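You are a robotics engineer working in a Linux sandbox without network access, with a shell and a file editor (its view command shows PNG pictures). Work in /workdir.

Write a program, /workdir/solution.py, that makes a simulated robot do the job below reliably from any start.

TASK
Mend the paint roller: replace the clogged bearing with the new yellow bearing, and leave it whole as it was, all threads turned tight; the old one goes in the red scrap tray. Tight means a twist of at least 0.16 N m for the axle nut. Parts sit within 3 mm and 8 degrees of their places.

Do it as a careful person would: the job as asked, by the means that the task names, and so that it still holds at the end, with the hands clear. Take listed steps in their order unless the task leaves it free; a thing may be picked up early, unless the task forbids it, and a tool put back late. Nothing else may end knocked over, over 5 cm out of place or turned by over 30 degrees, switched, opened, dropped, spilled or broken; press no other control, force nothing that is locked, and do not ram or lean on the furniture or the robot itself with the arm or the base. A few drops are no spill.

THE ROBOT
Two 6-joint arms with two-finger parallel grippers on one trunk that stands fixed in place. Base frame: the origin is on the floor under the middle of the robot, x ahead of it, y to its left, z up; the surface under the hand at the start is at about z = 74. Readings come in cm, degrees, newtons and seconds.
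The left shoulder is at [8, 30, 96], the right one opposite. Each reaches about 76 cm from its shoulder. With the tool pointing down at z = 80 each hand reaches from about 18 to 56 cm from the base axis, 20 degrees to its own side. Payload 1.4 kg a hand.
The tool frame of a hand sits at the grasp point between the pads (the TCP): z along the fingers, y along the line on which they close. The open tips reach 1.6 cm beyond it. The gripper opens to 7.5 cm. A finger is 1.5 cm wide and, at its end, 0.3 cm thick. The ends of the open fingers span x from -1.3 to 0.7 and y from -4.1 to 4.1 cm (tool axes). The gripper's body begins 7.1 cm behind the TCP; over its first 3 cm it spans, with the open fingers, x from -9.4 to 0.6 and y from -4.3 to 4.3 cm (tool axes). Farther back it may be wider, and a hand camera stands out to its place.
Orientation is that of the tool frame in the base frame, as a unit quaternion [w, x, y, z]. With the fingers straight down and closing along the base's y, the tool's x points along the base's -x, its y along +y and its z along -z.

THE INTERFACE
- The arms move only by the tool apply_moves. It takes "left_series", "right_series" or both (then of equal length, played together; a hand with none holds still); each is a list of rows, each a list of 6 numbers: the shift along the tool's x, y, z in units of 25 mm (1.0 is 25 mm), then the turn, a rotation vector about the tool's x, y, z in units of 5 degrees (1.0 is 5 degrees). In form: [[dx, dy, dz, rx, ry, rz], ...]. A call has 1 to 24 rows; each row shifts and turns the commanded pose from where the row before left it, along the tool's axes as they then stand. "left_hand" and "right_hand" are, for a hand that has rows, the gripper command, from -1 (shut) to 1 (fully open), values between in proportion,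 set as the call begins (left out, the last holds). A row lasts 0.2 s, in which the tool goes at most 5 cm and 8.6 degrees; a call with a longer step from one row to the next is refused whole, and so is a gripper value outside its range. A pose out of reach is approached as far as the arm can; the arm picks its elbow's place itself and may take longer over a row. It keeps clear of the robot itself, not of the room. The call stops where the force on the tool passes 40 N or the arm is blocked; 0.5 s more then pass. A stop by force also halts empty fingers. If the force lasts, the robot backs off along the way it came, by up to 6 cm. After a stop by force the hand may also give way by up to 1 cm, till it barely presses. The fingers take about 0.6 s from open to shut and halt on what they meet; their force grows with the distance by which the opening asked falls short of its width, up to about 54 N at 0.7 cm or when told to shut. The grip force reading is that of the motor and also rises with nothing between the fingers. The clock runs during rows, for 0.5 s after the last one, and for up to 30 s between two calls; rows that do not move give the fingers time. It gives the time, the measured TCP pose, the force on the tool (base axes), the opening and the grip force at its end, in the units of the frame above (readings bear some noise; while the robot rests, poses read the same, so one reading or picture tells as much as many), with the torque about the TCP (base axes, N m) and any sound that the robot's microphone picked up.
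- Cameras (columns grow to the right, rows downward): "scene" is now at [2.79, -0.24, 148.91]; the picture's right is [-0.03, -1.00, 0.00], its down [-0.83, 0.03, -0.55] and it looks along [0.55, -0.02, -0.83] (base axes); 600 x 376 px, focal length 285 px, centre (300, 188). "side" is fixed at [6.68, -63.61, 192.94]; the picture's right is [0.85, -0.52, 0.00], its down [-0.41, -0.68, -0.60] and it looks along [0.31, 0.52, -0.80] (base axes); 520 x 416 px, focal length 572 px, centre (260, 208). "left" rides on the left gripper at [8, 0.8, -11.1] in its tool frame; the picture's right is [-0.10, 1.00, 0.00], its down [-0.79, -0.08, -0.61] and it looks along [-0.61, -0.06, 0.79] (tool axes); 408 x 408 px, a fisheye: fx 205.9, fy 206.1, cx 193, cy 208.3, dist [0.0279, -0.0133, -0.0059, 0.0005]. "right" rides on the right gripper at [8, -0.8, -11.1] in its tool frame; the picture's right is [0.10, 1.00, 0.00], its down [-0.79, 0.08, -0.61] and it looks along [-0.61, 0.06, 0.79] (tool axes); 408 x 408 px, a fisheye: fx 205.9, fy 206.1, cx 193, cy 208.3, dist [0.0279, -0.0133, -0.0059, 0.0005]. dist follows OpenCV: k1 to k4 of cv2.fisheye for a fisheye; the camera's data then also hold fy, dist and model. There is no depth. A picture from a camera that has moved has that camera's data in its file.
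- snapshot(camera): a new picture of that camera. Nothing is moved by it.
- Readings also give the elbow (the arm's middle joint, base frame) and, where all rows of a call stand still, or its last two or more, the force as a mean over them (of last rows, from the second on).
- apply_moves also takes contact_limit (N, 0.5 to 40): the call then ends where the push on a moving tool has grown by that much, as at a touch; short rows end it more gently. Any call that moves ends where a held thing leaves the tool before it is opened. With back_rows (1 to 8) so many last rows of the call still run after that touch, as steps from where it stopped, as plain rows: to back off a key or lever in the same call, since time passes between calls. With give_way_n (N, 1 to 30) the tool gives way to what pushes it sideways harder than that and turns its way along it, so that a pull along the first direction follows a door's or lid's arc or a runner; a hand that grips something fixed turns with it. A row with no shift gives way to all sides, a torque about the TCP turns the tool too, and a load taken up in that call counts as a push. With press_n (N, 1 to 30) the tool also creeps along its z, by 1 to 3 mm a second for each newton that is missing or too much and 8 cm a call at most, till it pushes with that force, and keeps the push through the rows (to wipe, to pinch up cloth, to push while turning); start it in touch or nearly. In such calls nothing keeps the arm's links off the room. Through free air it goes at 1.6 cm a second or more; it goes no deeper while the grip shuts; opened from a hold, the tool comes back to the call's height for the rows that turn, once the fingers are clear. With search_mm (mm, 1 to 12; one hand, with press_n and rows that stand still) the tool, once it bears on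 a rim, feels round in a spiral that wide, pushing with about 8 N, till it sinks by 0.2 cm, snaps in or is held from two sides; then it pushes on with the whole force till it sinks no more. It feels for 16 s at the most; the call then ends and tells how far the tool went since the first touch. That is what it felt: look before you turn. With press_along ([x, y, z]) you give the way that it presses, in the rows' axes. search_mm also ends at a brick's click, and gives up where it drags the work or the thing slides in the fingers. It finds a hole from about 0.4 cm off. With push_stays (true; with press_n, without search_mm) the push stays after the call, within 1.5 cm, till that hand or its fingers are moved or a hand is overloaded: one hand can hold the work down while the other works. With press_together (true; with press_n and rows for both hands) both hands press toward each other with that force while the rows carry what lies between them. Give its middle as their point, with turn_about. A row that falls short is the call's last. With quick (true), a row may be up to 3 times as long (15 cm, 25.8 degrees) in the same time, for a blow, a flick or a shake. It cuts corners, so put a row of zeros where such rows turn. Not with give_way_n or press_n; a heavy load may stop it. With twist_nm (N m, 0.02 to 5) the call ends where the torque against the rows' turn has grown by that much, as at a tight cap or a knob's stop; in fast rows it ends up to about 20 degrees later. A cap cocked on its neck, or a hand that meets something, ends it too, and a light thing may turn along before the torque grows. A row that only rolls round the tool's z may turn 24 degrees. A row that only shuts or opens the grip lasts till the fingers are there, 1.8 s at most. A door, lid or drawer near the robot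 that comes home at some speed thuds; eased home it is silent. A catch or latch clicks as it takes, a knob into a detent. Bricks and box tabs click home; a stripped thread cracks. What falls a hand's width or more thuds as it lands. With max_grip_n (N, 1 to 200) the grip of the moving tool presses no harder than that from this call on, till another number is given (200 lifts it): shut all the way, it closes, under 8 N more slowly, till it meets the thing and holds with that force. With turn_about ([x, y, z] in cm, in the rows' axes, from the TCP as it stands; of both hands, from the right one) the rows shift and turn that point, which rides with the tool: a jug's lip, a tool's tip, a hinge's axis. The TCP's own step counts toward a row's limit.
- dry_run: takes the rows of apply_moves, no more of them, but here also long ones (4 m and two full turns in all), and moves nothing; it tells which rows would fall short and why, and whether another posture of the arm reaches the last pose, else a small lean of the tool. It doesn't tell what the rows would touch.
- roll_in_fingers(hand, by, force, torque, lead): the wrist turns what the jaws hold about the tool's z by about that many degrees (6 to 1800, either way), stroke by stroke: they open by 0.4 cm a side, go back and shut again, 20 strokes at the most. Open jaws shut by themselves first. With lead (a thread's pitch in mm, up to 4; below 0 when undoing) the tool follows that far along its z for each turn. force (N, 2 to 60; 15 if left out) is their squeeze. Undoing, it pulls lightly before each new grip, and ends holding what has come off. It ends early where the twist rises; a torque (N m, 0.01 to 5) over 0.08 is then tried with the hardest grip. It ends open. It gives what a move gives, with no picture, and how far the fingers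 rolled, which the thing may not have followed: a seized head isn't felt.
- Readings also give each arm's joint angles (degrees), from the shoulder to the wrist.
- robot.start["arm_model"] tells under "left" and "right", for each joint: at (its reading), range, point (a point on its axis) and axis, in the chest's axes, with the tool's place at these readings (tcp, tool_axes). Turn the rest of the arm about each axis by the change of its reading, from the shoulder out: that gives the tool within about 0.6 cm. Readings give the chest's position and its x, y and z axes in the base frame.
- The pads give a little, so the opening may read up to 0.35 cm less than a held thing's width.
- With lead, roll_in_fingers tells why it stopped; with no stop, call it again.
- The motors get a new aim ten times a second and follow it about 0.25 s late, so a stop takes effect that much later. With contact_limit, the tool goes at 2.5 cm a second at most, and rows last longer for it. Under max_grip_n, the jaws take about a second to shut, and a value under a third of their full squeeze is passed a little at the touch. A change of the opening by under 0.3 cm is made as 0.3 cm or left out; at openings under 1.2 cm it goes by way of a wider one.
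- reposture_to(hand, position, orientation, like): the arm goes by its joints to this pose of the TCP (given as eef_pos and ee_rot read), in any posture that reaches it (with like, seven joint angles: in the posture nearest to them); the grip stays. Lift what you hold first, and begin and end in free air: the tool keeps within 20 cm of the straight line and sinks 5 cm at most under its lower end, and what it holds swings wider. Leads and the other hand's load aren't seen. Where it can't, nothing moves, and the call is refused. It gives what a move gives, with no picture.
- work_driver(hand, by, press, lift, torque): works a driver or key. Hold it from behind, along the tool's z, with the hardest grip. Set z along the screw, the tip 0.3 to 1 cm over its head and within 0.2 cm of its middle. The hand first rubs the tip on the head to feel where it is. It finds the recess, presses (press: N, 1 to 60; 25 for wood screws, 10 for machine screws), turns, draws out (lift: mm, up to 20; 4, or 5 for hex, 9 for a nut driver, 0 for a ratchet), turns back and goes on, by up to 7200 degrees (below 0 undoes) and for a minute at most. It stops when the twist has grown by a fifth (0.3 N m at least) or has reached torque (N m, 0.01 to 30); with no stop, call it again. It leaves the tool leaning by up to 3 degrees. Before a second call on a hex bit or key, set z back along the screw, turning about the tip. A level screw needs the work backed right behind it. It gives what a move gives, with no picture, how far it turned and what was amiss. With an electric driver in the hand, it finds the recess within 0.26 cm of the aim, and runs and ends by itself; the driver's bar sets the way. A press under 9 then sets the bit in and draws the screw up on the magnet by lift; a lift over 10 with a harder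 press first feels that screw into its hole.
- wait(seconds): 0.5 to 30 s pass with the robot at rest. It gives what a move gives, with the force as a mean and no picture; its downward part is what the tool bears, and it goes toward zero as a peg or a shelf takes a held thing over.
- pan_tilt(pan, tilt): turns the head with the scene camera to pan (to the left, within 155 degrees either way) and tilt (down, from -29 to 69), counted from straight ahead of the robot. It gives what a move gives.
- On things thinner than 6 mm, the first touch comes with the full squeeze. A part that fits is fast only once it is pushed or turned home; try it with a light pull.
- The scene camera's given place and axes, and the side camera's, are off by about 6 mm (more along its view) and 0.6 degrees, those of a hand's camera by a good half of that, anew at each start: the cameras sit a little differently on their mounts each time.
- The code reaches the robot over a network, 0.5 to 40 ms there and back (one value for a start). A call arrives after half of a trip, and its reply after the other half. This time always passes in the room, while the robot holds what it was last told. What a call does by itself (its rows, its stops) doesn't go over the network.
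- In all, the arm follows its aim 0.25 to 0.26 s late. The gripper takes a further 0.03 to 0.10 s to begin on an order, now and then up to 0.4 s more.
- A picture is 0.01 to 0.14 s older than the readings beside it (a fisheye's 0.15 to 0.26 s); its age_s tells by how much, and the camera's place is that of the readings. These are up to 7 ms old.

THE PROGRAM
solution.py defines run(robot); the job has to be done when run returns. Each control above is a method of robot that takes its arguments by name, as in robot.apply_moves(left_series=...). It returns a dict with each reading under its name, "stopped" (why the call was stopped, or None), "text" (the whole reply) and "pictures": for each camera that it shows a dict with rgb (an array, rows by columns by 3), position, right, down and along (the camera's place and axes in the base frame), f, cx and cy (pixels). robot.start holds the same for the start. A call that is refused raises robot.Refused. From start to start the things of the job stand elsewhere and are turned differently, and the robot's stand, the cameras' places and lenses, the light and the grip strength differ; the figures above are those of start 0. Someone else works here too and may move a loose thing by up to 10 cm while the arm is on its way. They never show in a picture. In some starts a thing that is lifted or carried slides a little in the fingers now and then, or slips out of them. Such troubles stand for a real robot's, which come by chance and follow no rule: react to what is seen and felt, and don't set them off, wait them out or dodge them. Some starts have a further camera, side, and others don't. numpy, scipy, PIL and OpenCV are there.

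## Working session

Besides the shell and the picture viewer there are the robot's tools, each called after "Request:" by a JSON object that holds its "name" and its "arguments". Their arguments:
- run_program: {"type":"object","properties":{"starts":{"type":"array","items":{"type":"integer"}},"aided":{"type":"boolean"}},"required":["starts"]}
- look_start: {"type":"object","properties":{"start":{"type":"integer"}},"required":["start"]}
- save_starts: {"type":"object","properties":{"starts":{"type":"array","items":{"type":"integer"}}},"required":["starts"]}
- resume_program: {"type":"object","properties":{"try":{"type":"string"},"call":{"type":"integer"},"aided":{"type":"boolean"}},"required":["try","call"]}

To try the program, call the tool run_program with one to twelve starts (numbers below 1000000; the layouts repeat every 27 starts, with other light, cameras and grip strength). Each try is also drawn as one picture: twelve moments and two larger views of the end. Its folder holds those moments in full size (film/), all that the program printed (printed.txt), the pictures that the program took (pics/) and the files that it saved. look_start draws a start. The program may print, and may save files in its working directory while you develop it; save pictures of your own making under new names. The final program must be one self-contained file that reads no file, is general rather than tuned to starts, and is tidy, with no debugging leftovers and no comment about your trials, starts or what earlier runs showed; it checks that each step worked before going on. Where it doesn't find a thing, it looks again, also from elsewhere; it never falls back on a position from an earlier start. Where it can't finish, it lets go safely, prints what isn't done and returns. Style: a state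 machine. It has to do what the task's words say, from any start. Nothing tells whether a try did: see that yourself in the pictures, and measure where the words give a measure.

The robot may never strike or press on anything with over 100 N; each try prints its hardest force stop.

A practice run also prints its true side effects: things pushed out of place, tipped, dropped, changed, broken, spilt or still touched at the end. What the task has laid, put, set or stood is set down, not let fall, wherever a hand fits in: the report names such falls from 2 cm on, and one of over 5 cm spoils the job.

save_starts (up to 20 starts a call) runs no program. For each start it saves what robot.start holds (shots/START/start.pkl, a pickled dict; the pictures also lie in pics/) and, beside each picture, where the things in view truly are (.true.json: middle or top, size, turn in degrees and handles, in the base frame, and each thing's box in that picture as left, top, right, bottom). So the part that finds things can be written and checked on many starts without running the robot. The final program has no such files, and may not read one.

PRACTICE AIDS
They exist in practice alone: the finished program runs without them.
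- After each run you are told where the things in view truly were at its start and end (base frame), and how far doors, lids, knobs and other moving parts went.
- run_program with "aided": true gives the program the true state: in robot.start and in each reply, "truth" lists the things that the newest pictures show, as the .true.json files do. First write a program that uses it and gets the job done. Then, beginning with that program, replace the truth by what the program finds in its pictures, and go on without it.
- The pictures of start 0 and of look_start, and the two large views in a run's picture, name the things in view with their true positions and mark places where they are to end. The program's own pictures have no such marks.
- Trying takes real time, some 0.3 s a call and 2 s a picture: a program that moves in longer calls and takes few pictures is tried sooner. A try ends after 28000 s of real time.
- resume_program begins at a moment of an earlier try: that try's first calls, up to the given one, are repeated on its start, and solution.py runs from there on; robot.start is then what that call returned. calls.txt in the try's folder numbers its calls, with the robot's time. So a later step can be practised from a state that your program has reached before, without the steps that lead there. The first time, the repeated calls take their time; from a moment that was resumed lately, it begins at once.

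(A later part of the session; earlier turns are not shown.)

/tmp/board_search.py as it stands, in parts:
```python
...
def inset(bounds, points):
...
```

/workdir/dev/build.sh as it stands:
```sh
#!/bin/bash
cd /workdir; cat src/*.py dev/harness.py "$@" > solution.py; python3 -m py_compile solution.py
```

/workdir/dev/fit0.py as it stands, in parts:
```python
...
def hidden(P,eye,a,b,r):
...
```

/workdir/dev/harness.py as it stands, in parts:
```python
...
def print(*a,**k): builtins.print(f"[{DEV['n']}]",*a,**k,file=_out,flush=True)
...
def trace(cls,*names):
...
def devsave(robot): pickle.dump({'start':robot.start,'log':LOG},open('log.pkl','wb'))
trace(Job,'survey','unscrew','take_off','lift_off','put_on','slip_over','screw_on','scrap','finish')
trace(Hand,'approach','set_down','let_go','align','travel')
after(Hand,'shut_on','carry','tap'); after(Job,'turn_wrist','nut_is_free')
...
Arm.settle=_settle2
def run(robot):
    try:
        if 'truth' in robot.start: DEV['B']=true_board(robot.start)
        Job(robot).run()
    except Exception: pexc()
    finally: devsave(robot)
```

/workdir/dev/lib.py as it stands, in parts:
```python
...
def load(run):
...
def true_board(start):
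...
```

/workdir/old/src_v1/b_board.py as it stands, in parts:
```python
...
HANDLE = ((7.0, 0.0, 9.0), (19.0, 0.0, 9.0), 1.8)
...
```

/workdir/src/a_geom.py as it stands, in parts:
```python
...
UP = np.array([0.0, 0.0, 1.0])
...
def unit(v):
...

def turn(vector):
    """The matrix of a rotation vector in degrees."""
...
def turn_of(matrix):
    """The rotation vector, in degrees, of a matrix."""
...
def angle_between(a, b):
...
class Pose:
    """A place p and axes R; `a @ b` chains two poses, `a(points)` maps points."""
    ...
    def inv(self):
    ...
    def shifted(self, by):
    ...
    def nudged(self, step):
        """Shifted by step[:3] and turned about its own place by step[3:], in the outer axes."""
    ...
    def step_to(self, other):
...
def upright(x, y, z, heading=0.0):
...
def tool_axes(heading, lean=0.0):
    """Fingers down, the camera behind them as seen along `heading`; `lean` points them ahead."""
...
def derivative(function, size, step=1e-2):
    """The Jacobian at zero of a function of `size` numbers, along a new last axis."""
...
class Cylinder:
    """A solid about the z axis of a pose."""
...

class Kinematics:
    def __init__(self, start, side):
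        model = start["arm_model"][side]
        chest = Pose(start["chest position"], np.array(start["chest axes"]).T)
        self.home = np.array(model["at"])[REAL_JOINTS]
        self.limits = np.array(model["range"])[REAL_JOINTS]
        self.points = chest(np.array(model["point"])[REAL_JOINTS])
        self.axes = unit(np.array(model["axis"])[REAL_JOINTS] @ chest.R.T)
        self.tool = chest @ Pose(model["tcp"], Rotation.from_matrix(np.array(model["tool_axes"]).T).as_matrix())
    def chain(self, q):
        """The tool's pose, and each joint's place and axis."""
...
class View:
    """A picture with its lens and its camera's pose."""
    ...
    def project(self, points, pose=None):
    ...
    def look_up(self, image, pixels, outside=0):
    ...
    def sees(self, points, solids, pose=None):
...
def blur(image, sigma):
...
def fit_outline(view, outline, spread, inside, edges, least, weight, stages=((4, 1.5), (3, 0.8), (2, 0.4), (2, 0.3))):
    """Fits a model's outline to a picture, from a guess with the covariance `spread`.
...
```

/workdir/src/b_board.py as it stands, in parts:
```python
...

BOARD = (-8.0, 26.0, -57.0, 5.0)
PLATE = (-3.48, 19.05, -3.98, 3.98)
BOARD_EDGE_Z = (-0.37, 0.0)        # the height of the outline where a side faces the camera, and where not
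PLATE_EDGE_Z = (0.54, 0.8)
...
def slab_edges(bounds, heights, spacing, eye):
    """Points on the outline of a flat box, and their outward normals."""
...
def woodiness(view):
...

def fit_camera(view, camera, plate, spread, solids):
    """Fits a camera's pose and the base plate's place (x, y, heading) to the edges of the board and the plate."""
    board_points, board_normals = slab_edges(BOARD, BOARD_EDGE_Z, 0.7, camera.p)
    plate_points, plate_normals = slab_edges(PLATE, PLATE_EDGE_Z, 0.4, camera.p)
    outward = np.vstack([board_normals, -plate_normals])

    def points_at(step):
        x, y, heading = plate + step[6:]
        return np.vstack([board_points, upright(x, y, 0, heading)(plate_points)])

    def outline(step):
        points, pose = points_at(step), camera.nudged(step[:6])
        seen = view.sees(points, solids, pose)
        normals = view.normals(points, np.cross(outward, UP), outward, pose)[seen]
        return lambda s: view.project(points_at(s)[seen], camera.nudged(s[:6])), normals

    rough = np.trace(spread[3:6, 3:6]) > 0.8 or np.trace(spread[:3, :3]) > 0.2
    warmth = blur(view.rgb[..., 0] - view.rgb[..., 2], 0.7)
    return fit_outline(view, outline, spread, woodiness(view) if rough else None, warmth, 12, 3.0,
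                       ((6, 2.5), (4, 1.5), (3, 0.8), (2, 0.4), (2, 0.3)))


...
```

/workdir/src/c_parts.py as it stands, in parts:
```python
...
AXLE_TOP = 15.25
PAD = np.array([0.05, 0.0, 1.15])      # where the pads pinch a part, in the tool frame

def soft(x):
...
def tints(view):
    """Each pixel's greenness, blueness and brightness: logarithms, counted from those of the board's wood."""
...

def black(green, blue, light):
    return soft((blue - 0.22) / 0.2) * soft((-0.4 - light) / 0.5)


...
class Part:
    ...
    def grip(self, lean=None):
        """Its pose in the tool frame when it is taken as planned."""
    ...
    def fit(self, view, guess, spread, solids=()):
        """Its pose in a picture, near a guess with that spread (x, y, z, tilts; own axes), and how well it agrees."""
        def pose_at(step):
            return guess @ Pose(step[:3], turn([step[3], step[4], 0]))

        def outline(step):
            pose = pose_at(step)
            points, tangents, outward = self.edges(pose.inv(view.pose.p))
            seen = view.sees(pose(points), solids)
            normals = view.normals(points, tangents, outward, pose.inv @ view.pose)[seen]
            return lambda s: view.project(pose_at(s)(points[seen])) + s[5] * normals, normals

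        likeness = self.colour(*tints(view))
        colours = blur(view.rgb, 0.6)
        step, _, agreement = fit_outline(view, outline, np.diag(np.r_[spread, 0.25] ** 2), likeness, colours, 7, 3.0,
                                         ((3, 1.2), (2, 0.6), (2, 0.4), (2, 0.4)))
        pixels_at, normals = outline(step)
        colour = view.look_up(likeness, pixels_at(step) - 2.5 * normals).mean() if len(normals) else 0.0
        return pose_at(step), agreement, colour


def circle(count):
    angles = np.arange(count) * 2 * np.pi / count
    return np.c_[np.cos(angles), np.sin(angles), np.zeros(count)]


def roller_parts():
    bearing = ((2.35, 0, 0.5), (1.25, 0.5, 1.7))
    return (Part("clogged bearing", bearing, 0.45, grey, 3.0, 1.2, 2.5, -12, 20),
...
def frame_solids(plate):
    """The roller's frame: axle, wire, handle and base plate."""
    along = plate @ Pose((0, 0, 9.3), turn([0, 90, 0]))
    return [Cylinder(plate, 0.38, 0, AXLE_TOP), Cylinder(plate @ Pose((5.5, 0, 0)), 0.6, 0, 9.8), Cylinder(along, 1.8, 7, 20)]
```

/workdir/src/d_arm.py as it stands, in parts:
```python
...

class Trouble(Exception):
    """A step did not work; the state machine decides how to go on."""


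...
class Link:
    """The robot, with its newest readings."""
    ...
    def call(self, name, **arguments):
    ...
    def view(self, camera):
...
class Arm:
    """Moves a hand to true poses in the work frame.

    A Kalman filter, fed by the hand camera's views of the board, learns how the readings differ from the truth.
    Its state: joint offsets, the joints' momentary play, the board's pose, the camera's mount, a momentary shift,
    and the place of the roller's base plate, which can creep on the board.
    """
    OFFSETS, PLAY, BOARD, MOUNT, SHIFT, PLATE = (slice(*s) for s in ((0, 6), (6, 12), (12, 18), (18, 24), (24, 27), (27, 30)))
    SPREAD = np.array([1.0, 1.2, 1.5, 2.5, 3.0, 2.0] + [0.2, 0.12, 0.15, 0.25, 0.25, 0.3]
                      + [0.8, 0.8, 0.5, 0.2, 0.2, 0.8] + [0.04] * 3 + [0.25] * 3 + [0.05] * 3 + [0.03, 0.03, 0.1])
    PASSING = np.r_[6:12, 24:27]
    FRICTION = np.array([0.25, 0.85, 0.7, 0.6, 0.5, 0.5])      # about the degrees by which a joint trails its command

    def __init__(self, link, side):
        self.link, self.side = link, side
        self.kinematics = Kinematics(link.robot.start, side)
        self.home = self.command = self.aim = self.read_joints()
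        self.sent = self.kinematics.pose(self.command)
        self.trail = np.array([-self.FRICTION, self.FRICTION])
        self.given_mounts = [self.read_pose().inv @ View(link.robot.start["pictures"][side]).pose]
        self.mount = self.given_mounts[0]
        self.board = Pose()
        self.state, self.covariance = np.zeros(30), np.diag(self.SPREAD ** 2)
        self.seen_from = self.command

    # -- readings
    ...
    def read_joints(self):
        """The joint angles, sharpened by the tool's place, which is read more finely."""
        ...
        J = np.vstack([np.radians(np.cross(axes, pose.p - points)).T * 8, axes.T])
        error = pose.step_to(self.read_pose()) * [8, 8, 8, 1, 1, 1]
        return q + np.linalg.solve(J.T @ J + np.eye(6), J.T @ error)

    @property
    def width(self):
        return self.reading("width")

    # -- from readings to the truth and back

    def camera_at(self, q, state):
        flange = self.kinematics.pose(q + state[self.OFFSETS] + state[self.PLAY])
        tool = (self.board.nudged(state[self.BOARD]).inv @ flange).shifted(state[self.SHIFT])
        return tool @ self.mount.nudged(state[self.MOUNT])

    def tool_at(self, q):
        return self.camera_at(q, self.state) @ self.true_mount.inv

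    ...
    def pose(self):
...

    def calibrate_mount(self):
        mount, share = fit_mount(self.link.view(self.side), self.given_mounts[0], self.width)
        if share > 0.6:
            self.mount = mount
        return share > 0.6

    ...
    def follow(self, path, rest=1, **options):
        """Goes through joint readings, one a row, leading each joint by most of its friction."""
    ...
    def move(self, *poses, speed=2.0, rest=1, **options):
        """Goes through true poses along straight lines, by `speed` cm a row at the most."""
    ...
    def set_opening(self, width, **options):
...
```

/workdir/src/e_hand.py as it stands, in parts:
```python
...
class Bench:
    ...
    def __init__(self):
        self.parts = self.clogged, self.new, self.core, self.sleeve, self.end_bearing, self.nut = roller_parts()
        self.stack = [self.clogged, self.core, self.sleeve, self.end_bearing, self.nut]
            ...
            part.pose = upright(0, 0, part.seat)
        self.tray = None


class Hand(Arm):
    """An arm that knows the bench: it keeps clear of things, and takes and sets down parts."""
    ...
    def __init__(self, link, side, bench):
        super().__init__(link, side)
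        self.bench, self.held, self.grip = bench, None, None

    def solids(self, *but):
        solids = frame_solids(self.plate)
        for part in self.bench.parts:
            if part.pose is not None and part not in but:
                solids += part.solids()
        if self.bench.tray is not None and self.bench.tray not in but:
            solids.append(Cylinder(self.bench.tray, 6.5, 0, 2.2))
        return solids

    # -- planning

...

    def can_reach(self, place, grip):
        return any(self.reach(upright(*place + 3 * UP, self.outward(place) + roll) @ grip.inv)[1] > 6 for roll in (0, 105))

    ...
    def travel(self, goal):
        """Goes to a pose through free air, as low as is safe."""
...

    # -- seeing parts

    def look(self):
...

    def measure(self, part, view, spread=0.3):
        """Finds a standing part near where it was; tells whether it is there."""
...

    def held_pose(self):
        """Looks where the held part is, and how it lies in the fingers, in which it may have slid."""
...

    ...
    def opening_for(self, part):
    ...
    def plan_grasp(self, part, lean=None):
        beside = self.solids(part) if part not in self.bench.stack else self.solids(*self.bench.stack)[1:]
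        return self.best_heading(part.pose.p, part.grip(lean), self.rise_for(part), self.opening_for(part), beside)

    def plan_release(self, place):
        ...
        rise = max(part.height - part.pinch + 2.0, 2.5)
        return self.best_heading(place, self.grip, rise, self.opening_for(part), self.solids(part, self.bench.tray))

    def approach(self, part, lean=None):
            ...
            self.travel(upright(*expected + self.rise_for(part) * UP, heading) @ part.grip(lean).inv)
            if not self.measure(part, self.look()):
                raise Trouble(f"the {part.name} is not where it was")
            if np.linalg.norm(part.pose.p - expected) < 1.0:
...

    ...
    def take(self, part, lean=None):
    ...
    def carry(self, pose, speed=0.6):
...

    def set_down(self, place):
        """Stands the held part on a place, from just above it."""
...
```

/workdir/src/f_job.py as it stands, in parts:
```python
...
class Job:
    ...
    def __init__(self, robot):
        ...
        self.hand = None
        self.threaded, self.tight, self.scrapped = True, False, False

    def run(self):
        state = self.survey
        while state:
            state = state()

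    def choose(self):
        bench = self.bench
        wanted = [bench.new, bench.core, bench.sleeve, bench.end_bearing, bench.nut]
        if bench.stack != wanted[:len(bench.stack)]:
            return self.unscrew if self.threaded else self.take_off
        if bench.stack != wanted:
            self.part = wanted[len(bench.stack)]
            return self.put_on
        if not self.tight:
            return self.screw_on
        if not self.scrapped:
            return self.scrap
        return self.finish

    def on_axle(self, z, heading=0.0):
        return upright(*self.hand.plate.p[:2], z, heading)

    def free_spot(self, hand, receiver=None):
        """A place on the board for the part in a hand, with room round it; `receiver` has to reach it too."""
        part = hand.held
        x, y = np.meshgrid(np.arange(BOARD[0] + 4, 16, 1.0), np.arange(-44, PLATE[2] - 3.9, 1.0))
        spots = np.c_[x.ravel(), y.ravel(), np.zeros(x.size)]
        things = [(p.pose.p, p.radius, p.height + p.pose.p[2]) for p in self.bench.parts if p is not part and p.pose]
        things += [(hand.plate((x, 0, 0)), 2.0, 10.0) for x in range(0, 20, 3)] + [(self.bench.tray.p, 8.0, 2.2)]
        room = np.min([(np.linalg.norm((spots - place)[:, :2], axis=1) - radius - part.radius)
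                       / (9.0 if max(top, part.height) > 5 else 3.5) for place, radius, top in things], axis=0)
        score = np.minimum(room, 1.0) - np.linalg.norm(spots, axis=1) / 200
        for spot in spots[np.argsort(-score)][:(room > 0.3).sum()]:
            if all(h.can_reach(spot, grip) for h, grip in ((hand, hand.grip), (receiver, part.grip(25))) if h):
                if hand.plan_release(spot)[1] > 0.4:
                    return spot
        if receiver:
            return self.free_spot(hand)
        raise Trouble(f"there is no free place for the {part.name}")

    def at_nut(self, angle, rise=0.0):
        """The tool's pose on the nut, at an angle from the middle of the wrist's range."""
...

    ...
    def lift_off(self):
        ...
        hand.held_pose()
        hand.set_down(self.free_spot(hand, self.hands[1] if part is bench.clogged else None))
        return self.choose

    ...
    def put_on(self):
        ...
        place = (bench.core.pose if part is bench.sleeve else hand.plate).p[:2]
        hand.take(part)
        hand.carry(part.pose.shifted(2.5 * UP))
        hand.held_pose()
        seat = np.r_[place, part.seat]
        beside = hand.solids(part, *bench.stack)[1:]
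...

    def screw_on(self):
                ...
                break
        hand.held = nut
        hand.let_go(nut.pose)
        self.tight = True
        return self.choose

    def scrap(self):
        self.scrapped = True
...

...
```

View /tmp/m.png

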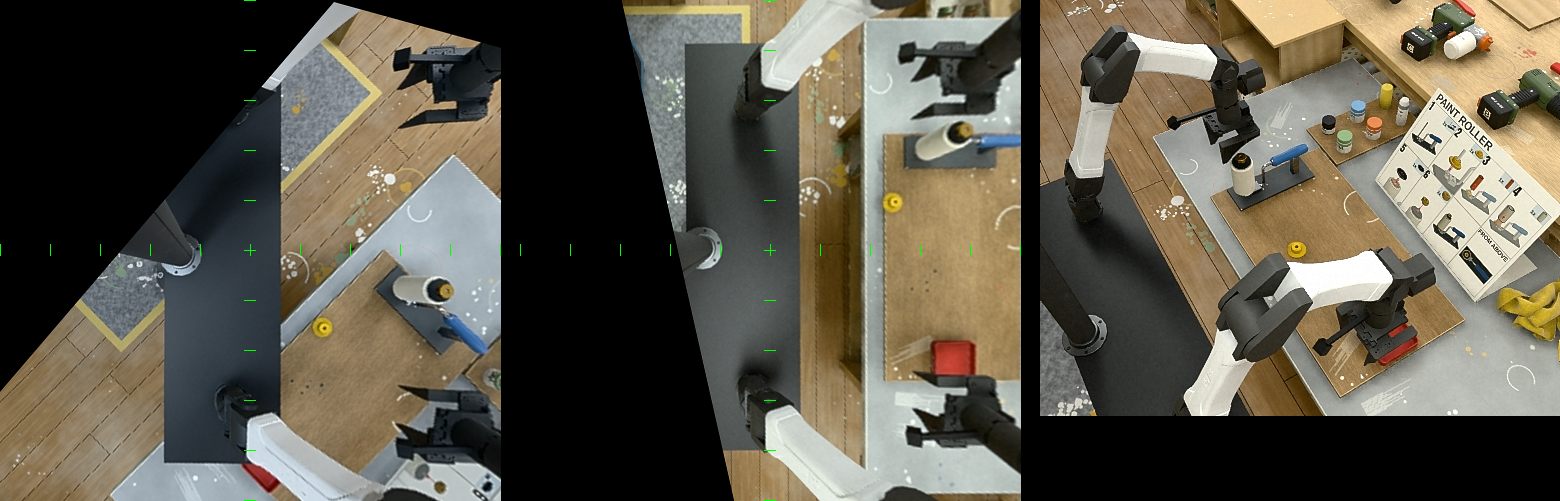

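```bash
cd /workdir && python3 - <<'EOF'
s=open('src/a_geom.py').read()
s=s.replace('''class Kinematics:''','''class Box:
    """A solid between two corners, along the axes of a pose."""

    def __init__(self, pose, low, high):
        self.pose, self.corners = pose, np.array([low, high], float)

    def distance(self, points):
        points = self.pose.inv(points)
        return np.maximum(self.corners[0] - points, points - self.corners[1]).max(1)

    def hides(self, points, eye, depth=1.0):
        eye = self.pose.inv(eye)
        ends = np.sort((self.corners - eye)[:, None] / (self.pose.inv(points) - eye + 1e-9), axis=0)
        return np.maximum(ends[0].max(1), 0) < np.minimum(ends[1].min(1), depth)


class Kinematics:''')
open('src/a_geom.py','w').write(s)

s=open('src/b_board.py').read()
s=s.replace('''BOARD = (-8.0''','''BOARD_HEIGHT = 74.9                # about, in the base frame
BOARD = (-8.0''')
s=s.replace('''def fit_camera(''','''def inset(bounds, points):
    """How far points lie inside a rectangle."""
    x0, x1, y0, y1 = bounds
    x, y = points[..., 0], points[..., 1]
    return np.minimum(np.minimum(x - x0, x1 - x), np.minimum(y - y0, y1 - y))


def level_grid(bounds, spacing, z=0.0):
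    x0, x1, y0, y1 = bounds
    x, y = np.meshgrid(np.arange(x0, x1 + 1e-6, spacing), np.arange(y0, y1 + 1e-6, spacing), indexing="ij")
    return np.stack([x, y, np.full(x.shape, float(z))], -1)


def mean_over(image, region):
    """At each pixel, the image's mean over a region about it."""
    return cv2.filter2D(np.asarray(image, np.float32), -1, region / region.sum())


def find_board(view, robot_solids):
    """The work frame in the base frame, from a picture of the head's camera, or None."""
    grid = level_grid((-40, 130, -110, 110), 1.0, BOARD_HEIGHT)
    seen = view.sees(grid.reshape(-1, 3), robot_solids(Pose())).reshape(grid.shape[:2])
    wood = np.where(seen, view.look_up(woodiness(view), view.project(grid)), 0.5)
    bluish = blur(np.clip(5 * (view.rgb[..., 2] - view.rgb[..., 0]) / (view.rgb.sum(2) + 30) - 0.5, 0, 1), 1.0)
    blue = view.look_up(bluish, view.project(grid + HANDLE_HEIGHT * UP))
    best, board = -1.0, None
    for heading in range(0, 360, 3):
        near = upright(0, 0, 0, heading).inv(level_grid((-66, 66, -66, 66), 1.0))
        edge, plate = inset(BOARD, near), inset(PLATE, near)
        score = (mean_over(wood, abs(edge - 2) < 2) - mean_over(wood, abs(edge + 2) < 2)
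                 + 0.4 * (mean_over(wood, edge > 0) - mean_over(wood, plate > 0)) + mean_over(blue, inset(HANDLE, near) > 0))
        if score.max() > best:
            best, board = score.max(), upright(*grid.reshape(-1, 3)[score.argmax()], heading)

    camera = board.inv @ view.pose
    H = derivative(lambda d: camera.step_to(Pose().nudged(d).inv @ camera), 6)
    spread = np.eye(9) * 1e-4
    spread[:6, :6] = H @ np.diag(np.array([1.2, 1.2, 0.7, 0.5, 0.5, 2.0]) ** 2) @ H.T
    solids = frame_solids(Pose()) + [Cylinder(Pose(), 2.8, 3, 15)] + robot_solids(board)
    step, _, agreement = fit_camera(view, camera, np.zeros(3), spread, solids)
    fitted = view.pose @ camera.nudged(step[:6]).inv
    if agreement > 0.55:
        return upright(*fitted.p[:2], (fitted.p[2] + 2 * BOARD_HEIGHT) / 3, turn_of(fitted.R)[2])


def fit_camera(''')
s=s.replace('''BOARD_EDGE_Z =''','''HANDLE, HANDLE_HEIGHT = (7.0, 19.0, -1.2, 1.2), 9.3
BOARD_EDGE_Z =''',1)
open('src/b_board.py','w').write(s)

s=open('src/c_parts.py').read()
s=s.replace("Pose((0, 0, 9.3), turn","Pose(HANDLE_HEIGHT * UP, turn")
open('src/c_parts.py','w').write(s)

s=open('src/d_arm.py').read()
s=s.replace('''    # -- from readings to the truth and back
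''','''    def body(self, board):
        """Solids, in the axes of `board`, round this arm's links and round the shelf that it stands on."""
        tool, joints, _ = self.kinematics.chain(self.read_joints())
        ends = board.inv(np.vstack([joints[0] - 3 * UP, joints[1:4], tool((-3, 0, -12)), tool((-1, 0, 1.6))]))
        solids = [Box(board.inv, *SHELF)]
        for a, b, radius in zip(ends, ends[1:], (5, 4, 4, 5, 7)):
            axes = turn(unit(np.cross(UP, b - a)) * angle_between(UP, b - a))
            solids.append(Cylinder(Pose(a, axes), radius, -2, np.linalg.norm(b - a) + 2))
        return solids

    # -- from readings to the truth and back
''')
s=s.replace('''class Trouble(''','''SHELF = (-7.2, -42.5, 85.0), (16.2, 42.5, 89.5)        # what the arms stand on, in the base frame


class Trouble(''')
open('src/d_arm.py','w').write(s)
EOF
cat > /tmp/t.py <<'EOF'
exec(open('/workdir/dev/lib.py').read())
class R: pass
for s in range(40):
    S=pickle.load(open(f'shots/{s}/start.pkl','rb')); S['truth']=json.load(open(glob.glob(f'shots/{s}/pics/*scene*.true.json')[0]))['things']
    B=true_board(S); v=View(S['pictures']['scene']); r=R(); r.start=S; L=Link(r); A=[Arm(L,x) for x in('left','right')]
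    P=find_board(v,lambda b:A[0].body(b)+A[1].body(b)); print(s,P and B.step_to(P)[[0,1,2,5]],end='; ')
EOF
python3 /tmp/t.py
```

```text
0 [ 0.63 -0.01 -0.09 -0.12]; 1 [-0.01 -0.67 -0.07 -0.1 ]; 2 [-0.86 -0.48  0.35 -0.08]; 3 [ 0.45 -0.52 -0.04  0.19]; 4 [0.19 0.6  0.23 0.44]; 5 [-0.64  0.45  0.05  0.25]; 6 [-0.49 -0.15 -0.01 -0.02]; 7 [0.31 0.75 0.16 0.07]; 8 [ 0.41  0.11 -0.05 -0.44]; 9 [-0.09 -0.28  0.07 -0.33]; 10 [ 1.12  1.35 -0.06  0.13]; 11 [ 0.45 -1.31  0.12 -0.26]; 12 [ 0.71  0.57 -0.05 -0.16]; 13 [ 0.51 -0.96  0.51 -0.18]; 14 [ 0.75 -0.63  0.19 -0.51]; 15 [ 0.05 -0.14 -0.09  0.11]; 16 [ 0.63  0.41 -0.06  0.02]; 17 [-0.05 -0.05  0.01  0.69]; 18 [ 0.56 -0.17 -0.37  0.29]; 19 [ 0.35 -0.75  0.13  0.2 ]; 20 [ 0.39  0.88 -0.09  0.36]; 21 [ 0.69  0.98  0.64 -0.06]; 22 [-0.72  0.03  0.46 -0.36]; 23 [ 0.69 -0.45  0.19 -0.18]; 24 [-0.56 -0.25  0.18 -0.24]; 25 [0.11 0.25 0.2  0.08]; 26 [ 0.29 -0.53  0.02 -0.03]; 27 [ 0.77 -1.34 -0.23 -0.02]; 28 [-0.04 -0.58  0.09 -0.11]; 29 [ 0.53 -1.15 -0.03  0.33]; 30 [-1.09 -0.21  0.23  0.25]; 31 [ 0.36  0.03 -0.21  0.42]; 32 [-0.67  0.4   0.1   0.46]; 33 [ 0.25 -0.18  0.01  0.25]; 34 [ 0.98  0.77 -0.38  0.02]; 35 [-0.68 -0.41 -0.02 -0.33]; 36 [ 1.22 -0.47  0.14 -0.08]; 37 [-0.15 -0.17  0.14 -0.31]; 38 [ 0.48 -1.06 -0.08 -0.13]; 39 [-0.36  0.22 -0.29  0.91]; 
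```

```bash
cd /workdir && python3 - <<'EOF'
s=open('src/c_parts.py').read()
s=s.replace('''def circle(count):''','''def disc(radius, spacing):
    return np.linalg.norm(level_grid((-7, 7, -7, 7), spacing), axis=-1) <= radius


def peaks(score, grid, count, least):
    """The places of a map's highest peaks."""
    top = (score >= cv2.dilate(score, np.ones((9, 9), np.uint8))) & (score > least)
    return grid[top][np.argsort(-score[top])[:count]]


def level_map(view, image, grid, solids):
    """An image's values at the points of a grid; zero where they are hidden."""
    seen = view.sees(grid.reshape(-1, 3), solids).reshape(grid.shape[:2])
    return view.look_up(image, view.project(grid)) * seen


def find_tray(view, solids):
    """The scrap tray's pose in a picture, or None."""
    redness, grid = red(*tints(view)), level_grid(SEARCHED, 0.5, TRAY_HEIGHT / 2)
    score = mean_over(level_map(view, redness, grid, solids), disc(TRAY[1], 0.5))
    for place in peaks(score, grid, 2, 0.5):
        def pose_at(step):
            return upright(*place[:2] + step[:2], 0, step[2])

        def outline(step):
            pose = pose_at(step)
            points, outward = slab_edges(TRAY, (0, TRAY_HEIGHT), 0.5, pose.inv(view.pose.p))
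            seen = view.sees(pose(points), solids)
            normals = view.normals(points, np.cross(outward, UP), outward, pose.inv @ view.pose)[seen]
            return lambda s: view.project(pose_at(s)(points[seen])), normals

        step, _, agreement = fit_outline(view, outline, np.diag([1.0, 1.0, 400.0]), redness, blur(view.rgb, 0.6), 7, 3.0)
        if agreement > 0.5:
            return pose_at(step)


def circle(count):''')
s=s.replace('''PAD = np.array''','''TRAY, TRAY_HEIGHT, TRAY_FLOOR = (-5.0, 5.0, -5.0, 5.0), 2.2, 0.4
SEARCHED = (-20.0, 26.0, -69.0, 17.0)      # the board and the table round it
PAD = np.array''')
s=s.replace('''def black(''','''def red(green, blue, light):
    return soft((-0.4 - green) / 0.2)


def black(''')
s=s.replace('''        return pose_at(step), agreement, colour
''','''        return pose_at(step), agreement, colour

    def likely_places(self, view, solids):
        """Where a picture shows the part's colour in a patch of its size."""
        likeness, grid = self.colour(*tints(view)), level_grid(SEARCHED, 0.5)
        maps = [level_map(view, likeness, grid + z * UP, solids) for z in np.linspace(0.5, self.height - 1, 4)]
        around = disc(self.radius + 2.5, 0.5) & ~disc(self.radius + 1.0, 0.5)
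        level = np.mean(maps, axis=0)
        return peaks(mean_over(level, disc(self.radius, 0.5)) - mean_over(level, around), grid, 4, 0.25)
''')
open('src/c_parts.py','w').write(s)

s=open('src/e_hand.py').read()
s=s.replace('''        self.bench, self.held, self.grip = bench, None, None
''','''        self.bench, self.held, self.grip = bench, None, None
        self.calibrated, self.resting = False, None
''')
s=s.replace('''        solids = frame_solids(self.plate)
''','''        solids = frame_solids(self.plate) + self.body(self.board)[:2]
''')
s=s.replace('''    # -- seeing parts
''','''    def stand_by(self):
        """Lifts the hand from where it starts, and swings it out to its own side."""
        self.move(self.pose.shifted([-2, 0, 9]))
        way = self.kinematics.points[0, 1] * self.kinematics.axes[0, 2]
        out = np.sign(self.kinematics.points[0, 1]) * self.outward(self.pose.p)
        self.resting = self.aim + np.eye(6)[0] * np.sign(way) * max(35 - out, 0)
        self.follow(np.linspace(self.aim, self.resting, 9)[1:])

    def park(self):
        if abs(self.aim - self.resting).max() > 1:
            self.travel(self.tool_at(self.resting))

    def overlook(self, point, roll=0.0, lean=15.0):
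        """Takes a picture from above a point, or from as near to that as the arm gets."""
        outward = turn([0, 0, self.outward(point)])
        beyond = max(np.linalg.norm((point - self.board.inv(self.kinematics.points[0]))[:2]) - 38, 0)
        place = np.r_[point[:2], AXLE_TOP + 6] - outward @ (beyond + 2, 0, 0)
        self.travel(Pose(place, outward @ turn([0, -lean, 0]) @ tool_axes(roll)))
        return self.look()

    def calibrate(self, point):
        """Learns from views of the board how the hand and its camera truly lie."""
        for _ in range(3):
            self.forget()
            self.set_opening(7.5)
            views = [self.overlook(point)]
            if self.calibrate_mount():
                self.forget()
                views += [self.overlook(point, roll) for roll in (0, 50, -50, 0)]
                self.calibrated = min(view.agreement for view in views[-2:]) > 0.55
                if self.calibrated:
                    return
            point = point - 6 * unit(point - (9, -26, 0))
        raise Trouble(f"the {self.side} hand's camera does not make out the board")

    # -- seeing parts
''')
s=s.replace('''    def held_pose(self):''','''    def spot(self, part, view):
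        """Looks for a lost part all over a picture; returns the best pose, if there is one."""
        solids, best, found = self.solids(part), 0.6, None
        for x, y, _ in part.likely_places(view, solids):
            guess = upright(x, y, 0.0 if inset(BOARD, np.array([x, y])) > 0 else -0.9)
            pose, agreement, colour = part.fit(view, guess, (0.5, 0.5, 0.04, 0.3, 0.3), solids)
            if min(agreement, colour) > best:
                best, found = min(agreement, colour), upright(*pose.p[:2], guess.p[2])
        return found

    def held_pose(self):''')
s=s.replace("        self.tray = None","        self.tray, self.in_tray = None, False")
s=s.replace("    def can_reach(self, place, grip):","""    def best_lean(self, part, leans):
        \"\"\"The first lean, of those given, with which the hand gets well at a part, and its score.\"\"\"
        scores = [min(self.plan_grasp(part, lean)[1], 0.4) for lean in leans]
        return leans[np.argmax(scores)], max(scores)

    def can_reach(self, place, grip):""")
s=s.replace("    def set_down(self, place):","""    def pick_up(self, part, lean=None):
        self.take(part, lean)
        self.carry(part.pose.shifted(2.5 * UP))
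        self.held_pose()

    def set_down(self, place):""")
open('src/e_hand.py','w').write(s)

s=open('src/d_arm.py').read()
s=s.replace("        self.state, self.covariance = np.zeros(30), np.diag(self.SPREAD ** 2)\n        self.seen_from = self.command\n","        self.forget()\n")
s=s.replace('''    def calibrate_mount(''','''    def forget(self):
        self.state, self.covariance = np.zeros(30), np.diag(self.SPREAD ** 2)
        self.seen_from = self.command

    def calibrate_mount(''')
s=s.replace("[0.8, 0.8, 0.5, 0.2, 0.2, 0.8]","[0.9, 0.9, 0.5, 0.2, 0.2, 0.7]")
open('src/d_arm.py','w').write(s)

s=open('src/f_job.py').read()
a=s.index("    def run(self)"); b=s.index("    def choose")
s=s[:a]+'''    def run(self):
        state, troubles = self.survey, 0
        while state:
            try:
                state = state()
            except Trouble as trouble:
                print(f"Trouble: {trouble}.")
                troubles += 1
                state = None if troubles > 4 else self.recover

    def survey(self):
        for hand in self.hands:
            hand.stand_by()
        for pan, tilt in ((0, 55), (-30, 58), (30, 58), (-60, 58), (60, 58), (0, 40)):
            self.link.call("pan_tilt", pan=pan, tilt=tilt)
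            self.link.call("wait", seconds=0.5)
            board = find_board(self.link.view("scene"), lambda pose: sum((hand.body(pose) for hand in self.hands), []))
            if board:
                break
        else:
            raise Trouble("the work board is nowhere in sight")
        for hand in self.hands:
            hand.board = board
        self.hand = max(self.hands, key=lambda hand: hand.plan_grasp(self.bench.nut)[1])
        self.bench.tray = find_tray(self.head_view(), [])
        self.use(self.hand)
        return self.search

    def head_view(self):
        view = self.link.view("scene")
        view.pose = self.hand.board.inv @ view.pose
        return view

    def use(self, hand):
        """Gets the other hand out of the way, and this one ready."""
        for other in self.hands:
            if other is not hand:
                other.park()
        if not hand.calibrated:
            hand.calibrate(np.zeros(3) if hand is self.hand else np.array([4.0, -44.0, 0.0]))
        return hand

    def lookouts(self):
        """Views of the board, one after another, from more and more places."""
        for roll in (0, 60, -60):
            for y in (-14, -28, 0):
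                yield self.hand, self.use(self.hand).overlook(np.array([4.0, y, 0.0]), roll)
        for hand in self.hands:
            if hand is not self.hand:
                for y in (-28, -42):
                    yield hand, self.use(hand).overlook(np.array([4.0, y, 0.0]))

    def search(self):
        """Finds the parts whose places are not known."""
        lost = [part for part in self.bench.parts if part.pose is None]
        for hand, view in self.lookouts() if lost else ():
            for part in lost:
                part.pose = part.pose or hand.spot(part, view)
            if all(part.pose for part in lost):
                break
        for part in lost:
            if part.pose is None:
                raise Trouble(f"the {part.name} is nowhere in sight")
        return self.choose

    def recover(self):
        bench = self.bench
        for hand in self.hands:
            if hand.calibrated:
                if hand.held and abs(hand.width - hand.held.width) < 0.6:
                    raise SystemError("still held")
                if hand.held:
                    hand.held.pose, hand.held = None, None
                hand.set_opening(7.5)
                hand.move(hand.pose.shifted(3 * UP))
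        view = self.use(self.hand).overlook(np.array([4.0, -14, 0.0]))
        for part in bench.parts:
            if part not in bench.stack and part.pose and not self.hand.measure(part, view):
                part.pose = None
        return self.search

'''+s[b:]
s=s.replace('''        if not self.scrapped:
            return self.scrap
''','''        if not bench.in_tray:
            return self.scrap
''').replace("self.threaded, self.tight, self.scrapped = True, False, False","self.threaded, self.tight = True, False")
s=s.replace('''    def free_spot(self, hand, receiver=None):
        """A place on the board for the part in a hand, with room round it; `receiver` has to reach it too."""''','''    def free_spot(self, hand, receiver=None, lean=None):
        """A place on the board for the part in a hand, with room round it, which `receiver` reaches with that lean."""''')
s=s.replace("((hand, hand.grip), (receiver, part.grip(25)))","((hand, hand.grip), (receiver, part.grip(lean)))")
s=s.replace("+ [(self.bench.tray.p, 8.0, 2.2)]","+ [(tray.p, 8.0, 2.2) for tray in [self.bench.tray] if tray]")
s=s.replace("hand.set_down(self.free_spot(hand, self.hands[1] if part is bench.clogged else None))","hand.set_down(self.free_spot(hand, self.scrapper(), 25) if part is bench.clogged else self.free_spot(hand))")
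s=s.replace('''        hand.take(part)
        hand.carry(part.pose.shifted(2.5 * UP))
        hand.held_pose()
''','''        self.fetch(part, hand, (part.lean,))
''')
s=s.replace('''    def at_nut(''','''    def fetch(self, part, hand, leans):
        """Picks up a loose part; if it is out of that hand's reach, it is first moved nearer."""
        for _ in range(3):
            lean, score = hand.best_lean(part, leans)
            if score >= 0:
                return self.use(hand).pick_up(part, lean)
            options = [(*h.best_lean(part, (part.lean, 10, 25, 40)), h) for h in (hand, *self.hands)]
            lean, score, helper = max(options, key=lambda option: option[1])
            self.use(helper).pick_up(part, lean)
            helper.set_down(self.free_spot(helper, hand, leans[-1]))
        raise Trouble(f"the {part.name} cannot be brought within reach")

    def scrapper(self):
        """The hand that is nearer to the tray."""
        tray = self.bench.tray.p if self.bench.tray else np.array([9.0, BOARD[2], 0.0])
        return min(self.hands, key=lambda hand: np.linalg.norm(hand.board(tray) - hand.kinematics.points[0]))

    def at_nut(''')
a=s.index("    def scrap(self)")
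s=s[:a]+'''    def locate_tray(self, hand):
        bench = self.bench
        for roll, y in ((0, 0), (50, 0), (-50, 0), (0, 12)):
            point = (bench.tray.p if bench.tray else np.array([9.0, BOARD[2] + 8, 0.0])) + (0, y, 0)
            tray = find_tray(hand.overlook(point, roll), hand.solids(bench.tray))
            if tray:
                bench.tray = tray
                return
        raise Trouble("the scrap tray is nowhere in sight")

    def scrap(self):
        bench, hand = self.bench, self.scrapper()
        self.fetch(bench.clogged, hand, (10, 25))
        self.locate_tray(hand)
        hand.set_down(bench.tray((0, 0, TRAY_FLOOR)))
        bench.in_tray = True
        return self.choose

    def finish(self):
        for hand in self.hands:
            hand.park()
'''
s=s.replace("> 0.45:\n                break\n        hand.held = nut","> 0.36:\n                break\n        hand.held = nut")
open('src/f_job.py','w').write(s)

s=open('src/e_hand.py').read()
s=s.replace("self.solids(*self.bench.stack)[1:]","self.solids(*self.bench.stack)[1:]")
s=s.replace('''        if not self.measure(part, self.look()):
            raise Trouble(f"the {part.name} does not stand''','''        if not self.measure(part, self.look()):
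            raise Trouble(f"the {part.name} does not stand''')
s=s.replace('''    def solids(self, *but):
        solids = frame_solids(self.plate) + self.body(self.board)[:2]
        for part in self.bench.parts:
            if part.pose is not None and part not in but:
                solids += part.solids()
        if self.bench.tray is not None and self.bench.tray not in but:
            solids.append(Cylinder(self.bench.tray, 6.5, 0, 2.2))
        return solids
''','''    def solids(self, *but):
        """What stands on the bench, the axle first, and the arm's own foot."""
        solids = frame_solids(self.plate) + self.body(self.board)[:2]
        for part in self.bench.parts:
            if part.pose and part not in but:
                solids += part.solids()
        if self.bench.tray and self.bench.tray not in but:
            solids += tray_walls(self.bench.tray)
        return solids
''')
s=s.replace("self.opening_for(part), self.solids(part, self.bench.tray))","self.opening_for(part), self.solids(part))")
open('src/e_hand.py','w').write(s)
s=open('src/c_parts.py').read()
s+='''

def tray_walls(tray):
    return [Box(tray @ upright(0, 0, 0, heading), (TRAY[1] - 0.3, TRAY[2], 0), (TRAY[1], TRAY[3], TRAY_HEIGHT))
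            for heading in (0, 90, 180, 270)]
'''
open('src/c_parts.py','w').write(s)
s=open('dev/harness.py').read()
s=s.replace("trace(Job,'survey',","trace(Job,'survey','search','recover','fetch','locate_tray',").replace("trace(Hand,'approach',","trace(Hand,'calibrate','park','approach',")
s=s.replace("def run(robot):","""_ft=find_tray
def find_tray(*a):
    r=_ft(*a); t=[t for t in DEV['truth'] if t['name']=='red scrap tray']
    print('   tray',r and (r.p,turn_of(r.R)[2].round(1)),t and DEV['B'].inv(t[0]['centre'])); return r
_cal=Hand.calibrate
def _cal2(self,*a):
    _cal(self,*a); print('   state',self.state[:6],'mount',self.given_mounts[0].step_to(self.true_mount))
Hand.calibrate=_cal2
def run(robot):""")
open('dev/harness.py','w').write(s)
EOF
dev/build.sh
```

```text
(no output)
```

Request:
{"name": "run_program", "arguments": {"starts": [0,2,12], "aided": true}}

```text
start 0: the program ran to its end; ended at 740 s after 459 calls; force stops 0; side effects: none; picture: runs/022_start0/film.png
truly, at the start (base frame, cm): new yellow bearing middle [45.8, 1.6, 75.7], turned -177.0 degrees; short roller sleeve middle [43.0, 23.0, 83.3], turned -90.0 degrees; black end bearing middle [43.0, 23.0, 88.3], turned -90.0 degrees; axle nut middle [43.0, 23.0, 89.7], turned -90.0 degrees; clogged bearing middle [43.0, 23.0, 78.7], turned -90.0 degrees; roller scrap top [51.0, -28.5, 75.3], turned -90.0 degrees; red scrap tray middle [51.0, -28.5, 76.0], turned -90.0 degrees; clamped roller frame middle [50.7, 23.0, 82.6], turned -90.0 degrees; roller work board middle [52.0, -3.0, 74.4], turned -90.0 degrees; wax pot middle [74.7, 32.0, 77.1], turned -90.0 degrees; green touch-up pot middle [74.7, 24.0, 77.5], turned -90.0 degrees
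truly, at the end (base frame, cm): new yellow bearing middle [45.8, 1.6, 75.7], turned -177.0 degrees; orange roller core middle [55.8, -2.1, 79.9], turned -111.0 degrees; short roller sleeve middle [39.0, -11.0, 79.8], turned -130.0 degrees; black end bearing middle [52.9, 9.0, 75.4], turned -103.0 degrees; axle nut middle [45.0, 10.0, 75.6], turned -113.0 degrees; clogged bearing middle [42.9, 23.0, 78.7], turned -89.0 degrees; roller scrap top [51.0, -28.5, 75.3], turned -90.0 degrees; clamped roller frame middle [50.7, 23.0, 82.6], turned -90.0 degrees; roller work board middle [52.0, -3.0, 74.4], turned -90.0 degrees; green touch-up pot middle [74.7, 24.0, 77.5], turned -90.0 degrees; wax pot middle [74.7, 32.0, 77.1], turned -90.0 degrees; red scrap tray middle [51.0, -28.5, 76.0], turned -90.0 degrees; orange touch-up pot middle [84.7, 24.0, 77.5], turned -90.0 degrees; touch-up goods board middle [84.7, 28.0, 74.4], turned -90.0 degrees; blue touch-up pot middle [84.7, 32.0, 77.5], turned -90.0 degrees

start 2: the program ran to its end; ended at 1862 s after 1294 calls; force stops 0; side effects: none; picture: runs/022_start2/film.png
truly, at the start (base frame, cm): new yellow bearing middle [40.6, 7.6, 75.7], turned -43.0 degrees; short roller sleeve middle [48.0, 18.0, 83.3], turned -90.0 degrees; black end bearing middle [48.0, 18.0, 88.3], turned -90.0 degrees; axle nut middle [48.0, 18.0, 89.7], turned -90.0 degrees; clogged bearing middle [48.0, 18.0, 78.7], turned -90.0 degrees; roller scrap top [56.0, -33.5, 75.3], turned -90.0 degrees; red scrap tray middle [56.0, -33.5, 76.0], turned -90.0 degrees; clamped roller frame middle [55.7, 18.0, 82.6], turned -90.0 degrees; roller work board middle [57.0, -8.0, 74.4], turned -90.0 degrees; wax pot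 middle [79.7, 27.0, 77.1], turned -90.0 degrees; green touch-up pot middle [79.7, 19.0, 77.5], turned -90.0 degrees
truly, at the end (base frame, cm): new yellow bearing middle [47.9, 17.9, 78.7], turned 173.0 degrees; short roller sleeve middle [47.8, 18.0, 83.3], turned -89.0 degrees; black end bearing middle [47.9, 18.0, 88.3], turned -128.0 degrees; axle nut middle [48.0, 17.9, 89.7], turned -85.0 degrees; clogged bearing middle [57.1, -33.5, 76.1], turned 53.0 degrees; roller scrap top [56.0, -33.5, 75.3], turned -90.0 degrees; red scrap tray middle [56.0, -33.5, 76.0], turned -90.0 degrees; clamped roller frame middle [55.7, 18.0, 82.6], turned -90.0 degrees

start 12: the program ran to its end; ended at 505 s after 302 calls; force stops 0; side effects: none; picture: runs/022_start12/film.png
truly, at the start (base frame, cm): new yellow bearing middle [27.6, -20.5, 75.7], turned -169.0 degrees; short roller sleeve middle [43.1, -10.6, 83.3], turned -135.0 degrees; black end bearing middle [43.1, -10.6, 88.3], turned -135.0 degrees; axle nut middle [43.1, -10.6, 89.7], turned -135.0 degrees; clogged bearing middle [43.1, -10.6, 78.7], turned -135.0 degrees; roller scrap top [12.4, -52.7, 75.3], turned -135.0 degrees; roller work board middle [31.1, -35.4, 74.4], turned -135.0 degrees; clamped roller frame middle [48.6, -16.1, 82.6], turned -135.0 degrees; green touch-up pot middle [66.3, -32.3, 77.5], turned -135.0 degrees; wax pot middle [71.9, -26.7, 77.1], turned -135.0 degrees; roller leaflet middle [51.7, -62.2, 87.3], turned -131.0 degrees; orange touch-up pot middle [73.3, -39.4, 77.5], turned -135.0 degrees; red scrap tray middle [12.4, -52.7, 76.0], turned -135.0 degrees; touch-up goods board middle [76.2, -36.6, 74.4], turned -135.0 degrees; blue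 touch-up pot middle [79.0, -33.7, 77.5], turned -135.0 degrees; filler stick middle [80.4, -46.5, 79.3], turned -135.0 degrees
truly, at the end (base frame, cm): new yellow bearing middle [27.6, -20.5, 75.7], turned -170.0 degrees; orange roller core middle [43.2, -10.6, 83.4], turned -135.0 degrees; short roller sleeve middle [43.2, -10.6, 83.3], turned -135.0 degrees; black end bearing middle [40.0, -27.7, 75.4], turned -165.0 degrees; axle nut middle [35.2, -21.4, 75.6], turned -137.0 degrees; clogged bearing middle [43.2, -10.6, 78.7], turned -135.0 degrees; roller scrap top [12.4, -52.7, 75.3], turned -135.0 degrees; clamped roller frame middle [48.7, -16.1, 82.6], turned -135.0 degrees; roller work board middle [31.1, -35.3, 74.4], turned -135.0 degrees; green touch-up pot middle [66.3, -32.3, 77.5], turned -135.0 degrees; wax pot middle [71.9, -26.7, 77.1], turned -135.0 degrees; orange touch-up pot middle [73.3, -39.4, 77.5], turned -135.0 degrees; blue touch-up pot middle [79.0, -33.7, 77.5], turned -135.0 degrees; touch-up goods board middle [76.2, -36.6, 74.4], turned -135.0 degrees
```

```bash
cd /workdir; for d in runs/02[2-4]*; do echo == $d; grep "put_on\|screw_on\|take_off\|lift_off\|unscrew\|STOP\|SOUND\|Trouble\|Error\|scrap\|finish\|tray\|state\|low board\|line " $d/out.txt | cut -c1-170 | awk '/low board/{n++; if(n>6) next} {print}' | head -50; done
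```

```text
== runs/022_start0
[8]    tray (array([  7.89, -51.41,   0.  ]), np.float64(-0.5)) [  8.  -51.5   1.1]
[25]    state [-0.18  0.1   0.21 -0.89 -2.45 -2.46] mount [ 0.37 -0.13 -0.56 -0.08 -0.12  0.02]
[28] unscrew
[161] lift_off
[178] take_off
[193] lift_off
[200]    low board agreement 0.58
[204]    low board agreement 0.47
[207]    low board agreement 0.45
[211]    low board agreement 0.52
[211] take_off
[233] lift_off
[325] take_off
[342] lift_off
[383] take_off
[397] Trouble: the clogged bearing is not between the fingers.
[404] take_off
[414] Trouble: the clogged bearing is not between the fingers.
[420] take_off
[429] Trouble: the clogged bearing is not between the fingers.
[436] take_off
[444] Trouble: the clogged bearing is not between the fingers.
[451] take_off
[459] Trouble: the clogged bearing is not between the fingers.
== runs/022_start12
[8]    tray None [  8.01 -51.46   1.1 ]
[26]    state [ 0.18  0.47  0.23  3.02  1.77 -0.51] mount [ 0.22  0.11  0.16 -0.18  0.19  0.03]
[29] unscrew
[164] lift_off
[183] take_off
[184] Trouble: the right hand finds no free way.
[189] take_off
[220] lift_off
[227]    low board agreement 0.56
[231]    low board agreement 0.51
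[234]    low board agreement 0.59
[238] take_off
[248] Trouble: the sleeve is not between the fingers.
[254] take_off
[267] Trouble: the sleeve is not between the fingers.
[273] take_off
[285] Trouble: the sleeve is not between the fingers.
[291] take_off
[302] Trouble: the sleeve is not between the fingers.
== runs/022_start2
[8]    tray (array([  8.93, -51.94,   0.  ]), np.float64(-0.5)) [  8.  -51.5   1.1]
[25]    state [-0.15  0.41  0.72  4.92  0.15 -0.01] mount [ 0.15 -0.21 -0.22 -0.06  0.04  0.09]
[28] unscrew
[191] lift_off
[220] take_off
[256] lift_off
[276] take_off
[304] lift_off
[377] take_off
[395] lift_off
[448] take_off
[485] lift_off
[536] put_on
[610] put_on
[707] put_on
[794] put_on
[858] put_on
[938] screw_on
[1101] STOPPED stopped in row 24 (left hand): the held thing left the tool; the commanded pose is now the measured one
[1125] scrap
[1144]    state [-0.38 -1.19 -0.01 -0.75  0.07  1.23] mount [ 0.28 -0.37 -0.38 -0.1  -0.18  0.19]
[1192] Trouble: the fingers missed the clogged bearing.
[1203] scrap
[1267]  locate_tray right
[1271]    tray (array([  9.5 , -51.46,   0.  ]), np.float64(0.1)) [  8.  -51.5   1.1]
[1292] finish
```

```bash
cd /workdir && for d in runs/02[0-2]*; do echo $d; ls -l --time-style=full-iso $d | awk '{print "   ",$5,$7,$9}' | grep -v "^ *$"; ls $d/pics | wc -l; ls -lt --time-style=full-iso $d/pics | awk 'NR==2{print $7} END{print $7}'; done; nproc; head -5 runs/022_start2/calls.txt
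```

```text
runs/020_start10
    4287 00:00:00.000000000 calls.txt
    4096 03:36:29.518660558 film
    1795389 00:00:00.000000000 film.png
    3039397 03:36:19.650660197 log.pkl
    3860 03:36:19.643364834 out.txt
    4096 03:33:14.309277691 pics
    0 03:33:14.285105662 printed.txt
    59341 03:33:14.020535518 solution.py
8
00:00:00.000000000
00:00:00.000000000
runs/021_start10
    24134 00:00:00.000000000 calls.txt
    4096 04:17:46.954751106 film
    1882144 00:00:00.000000000 film.png
    79670000 04:17:14.730749928 log.pkl
    63856 04:17:13.365112111 out.txt
    12288 04:17:14.566972619 pics
    0 03:37:53.559617596 printed.txt
    60656 03:37:53.275718623 solution.py
300
00:00:00.000000000
00:00:00.000000000
runs/022_start0
    10142 00:00:00.000000000 calls.txt
    4096 04:41:20.946802786 film
    1730991 00:00:00.000000000 film.png
    40042225 04:41:03.402802145 log.pkl
    29505 04:41:03.358802143 out.txt
    4096 04:41:03.274753852 pics
    0 04:25:19.826121916 printed.txt
    74213 04:25:19.552533832 solution.py
150
00:00:00.000000000
00:00:00.000000000
runs/022_start12
    6653 00:00:00.000000000 calls.txt
    4096 04:36:25.494791988 film
    1861144 00:00:00.000000000 film.png
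    25400402 04:36:04.002791202 log.pkl
    18192 04:36:03.974791201 out.txt
    4096 04:36:03.861572348 pics
    0 04:25:18.819497286 printed.txt
    74213 04:25:18.535561283 solution.py
94
00:00:00.000000000
00:00:00.000000000
runs/022_start2
    29880 00:00:00.000000000 calls.txt
    4096 05:09:44.450865048 film
    1727313 00:00:00.000000000 film.png
    101364564 05:08:57.494863332 log.pkl
    71244 05:08:50.206863065 out.txt
    16384 05:08:50.128650370 pics
    0 04:25:19.642767651 printed.txt
    74213 04:25:19.359021494 solution.py
382
00:00:00.000000000
00:00:00.000000000
2
1 1.8 s apply_moves
2 4.1 s apply_moves
3 5.8 s apply_moves
4 8.1 s apply_moves
5 9.2 s pan_tilt
```

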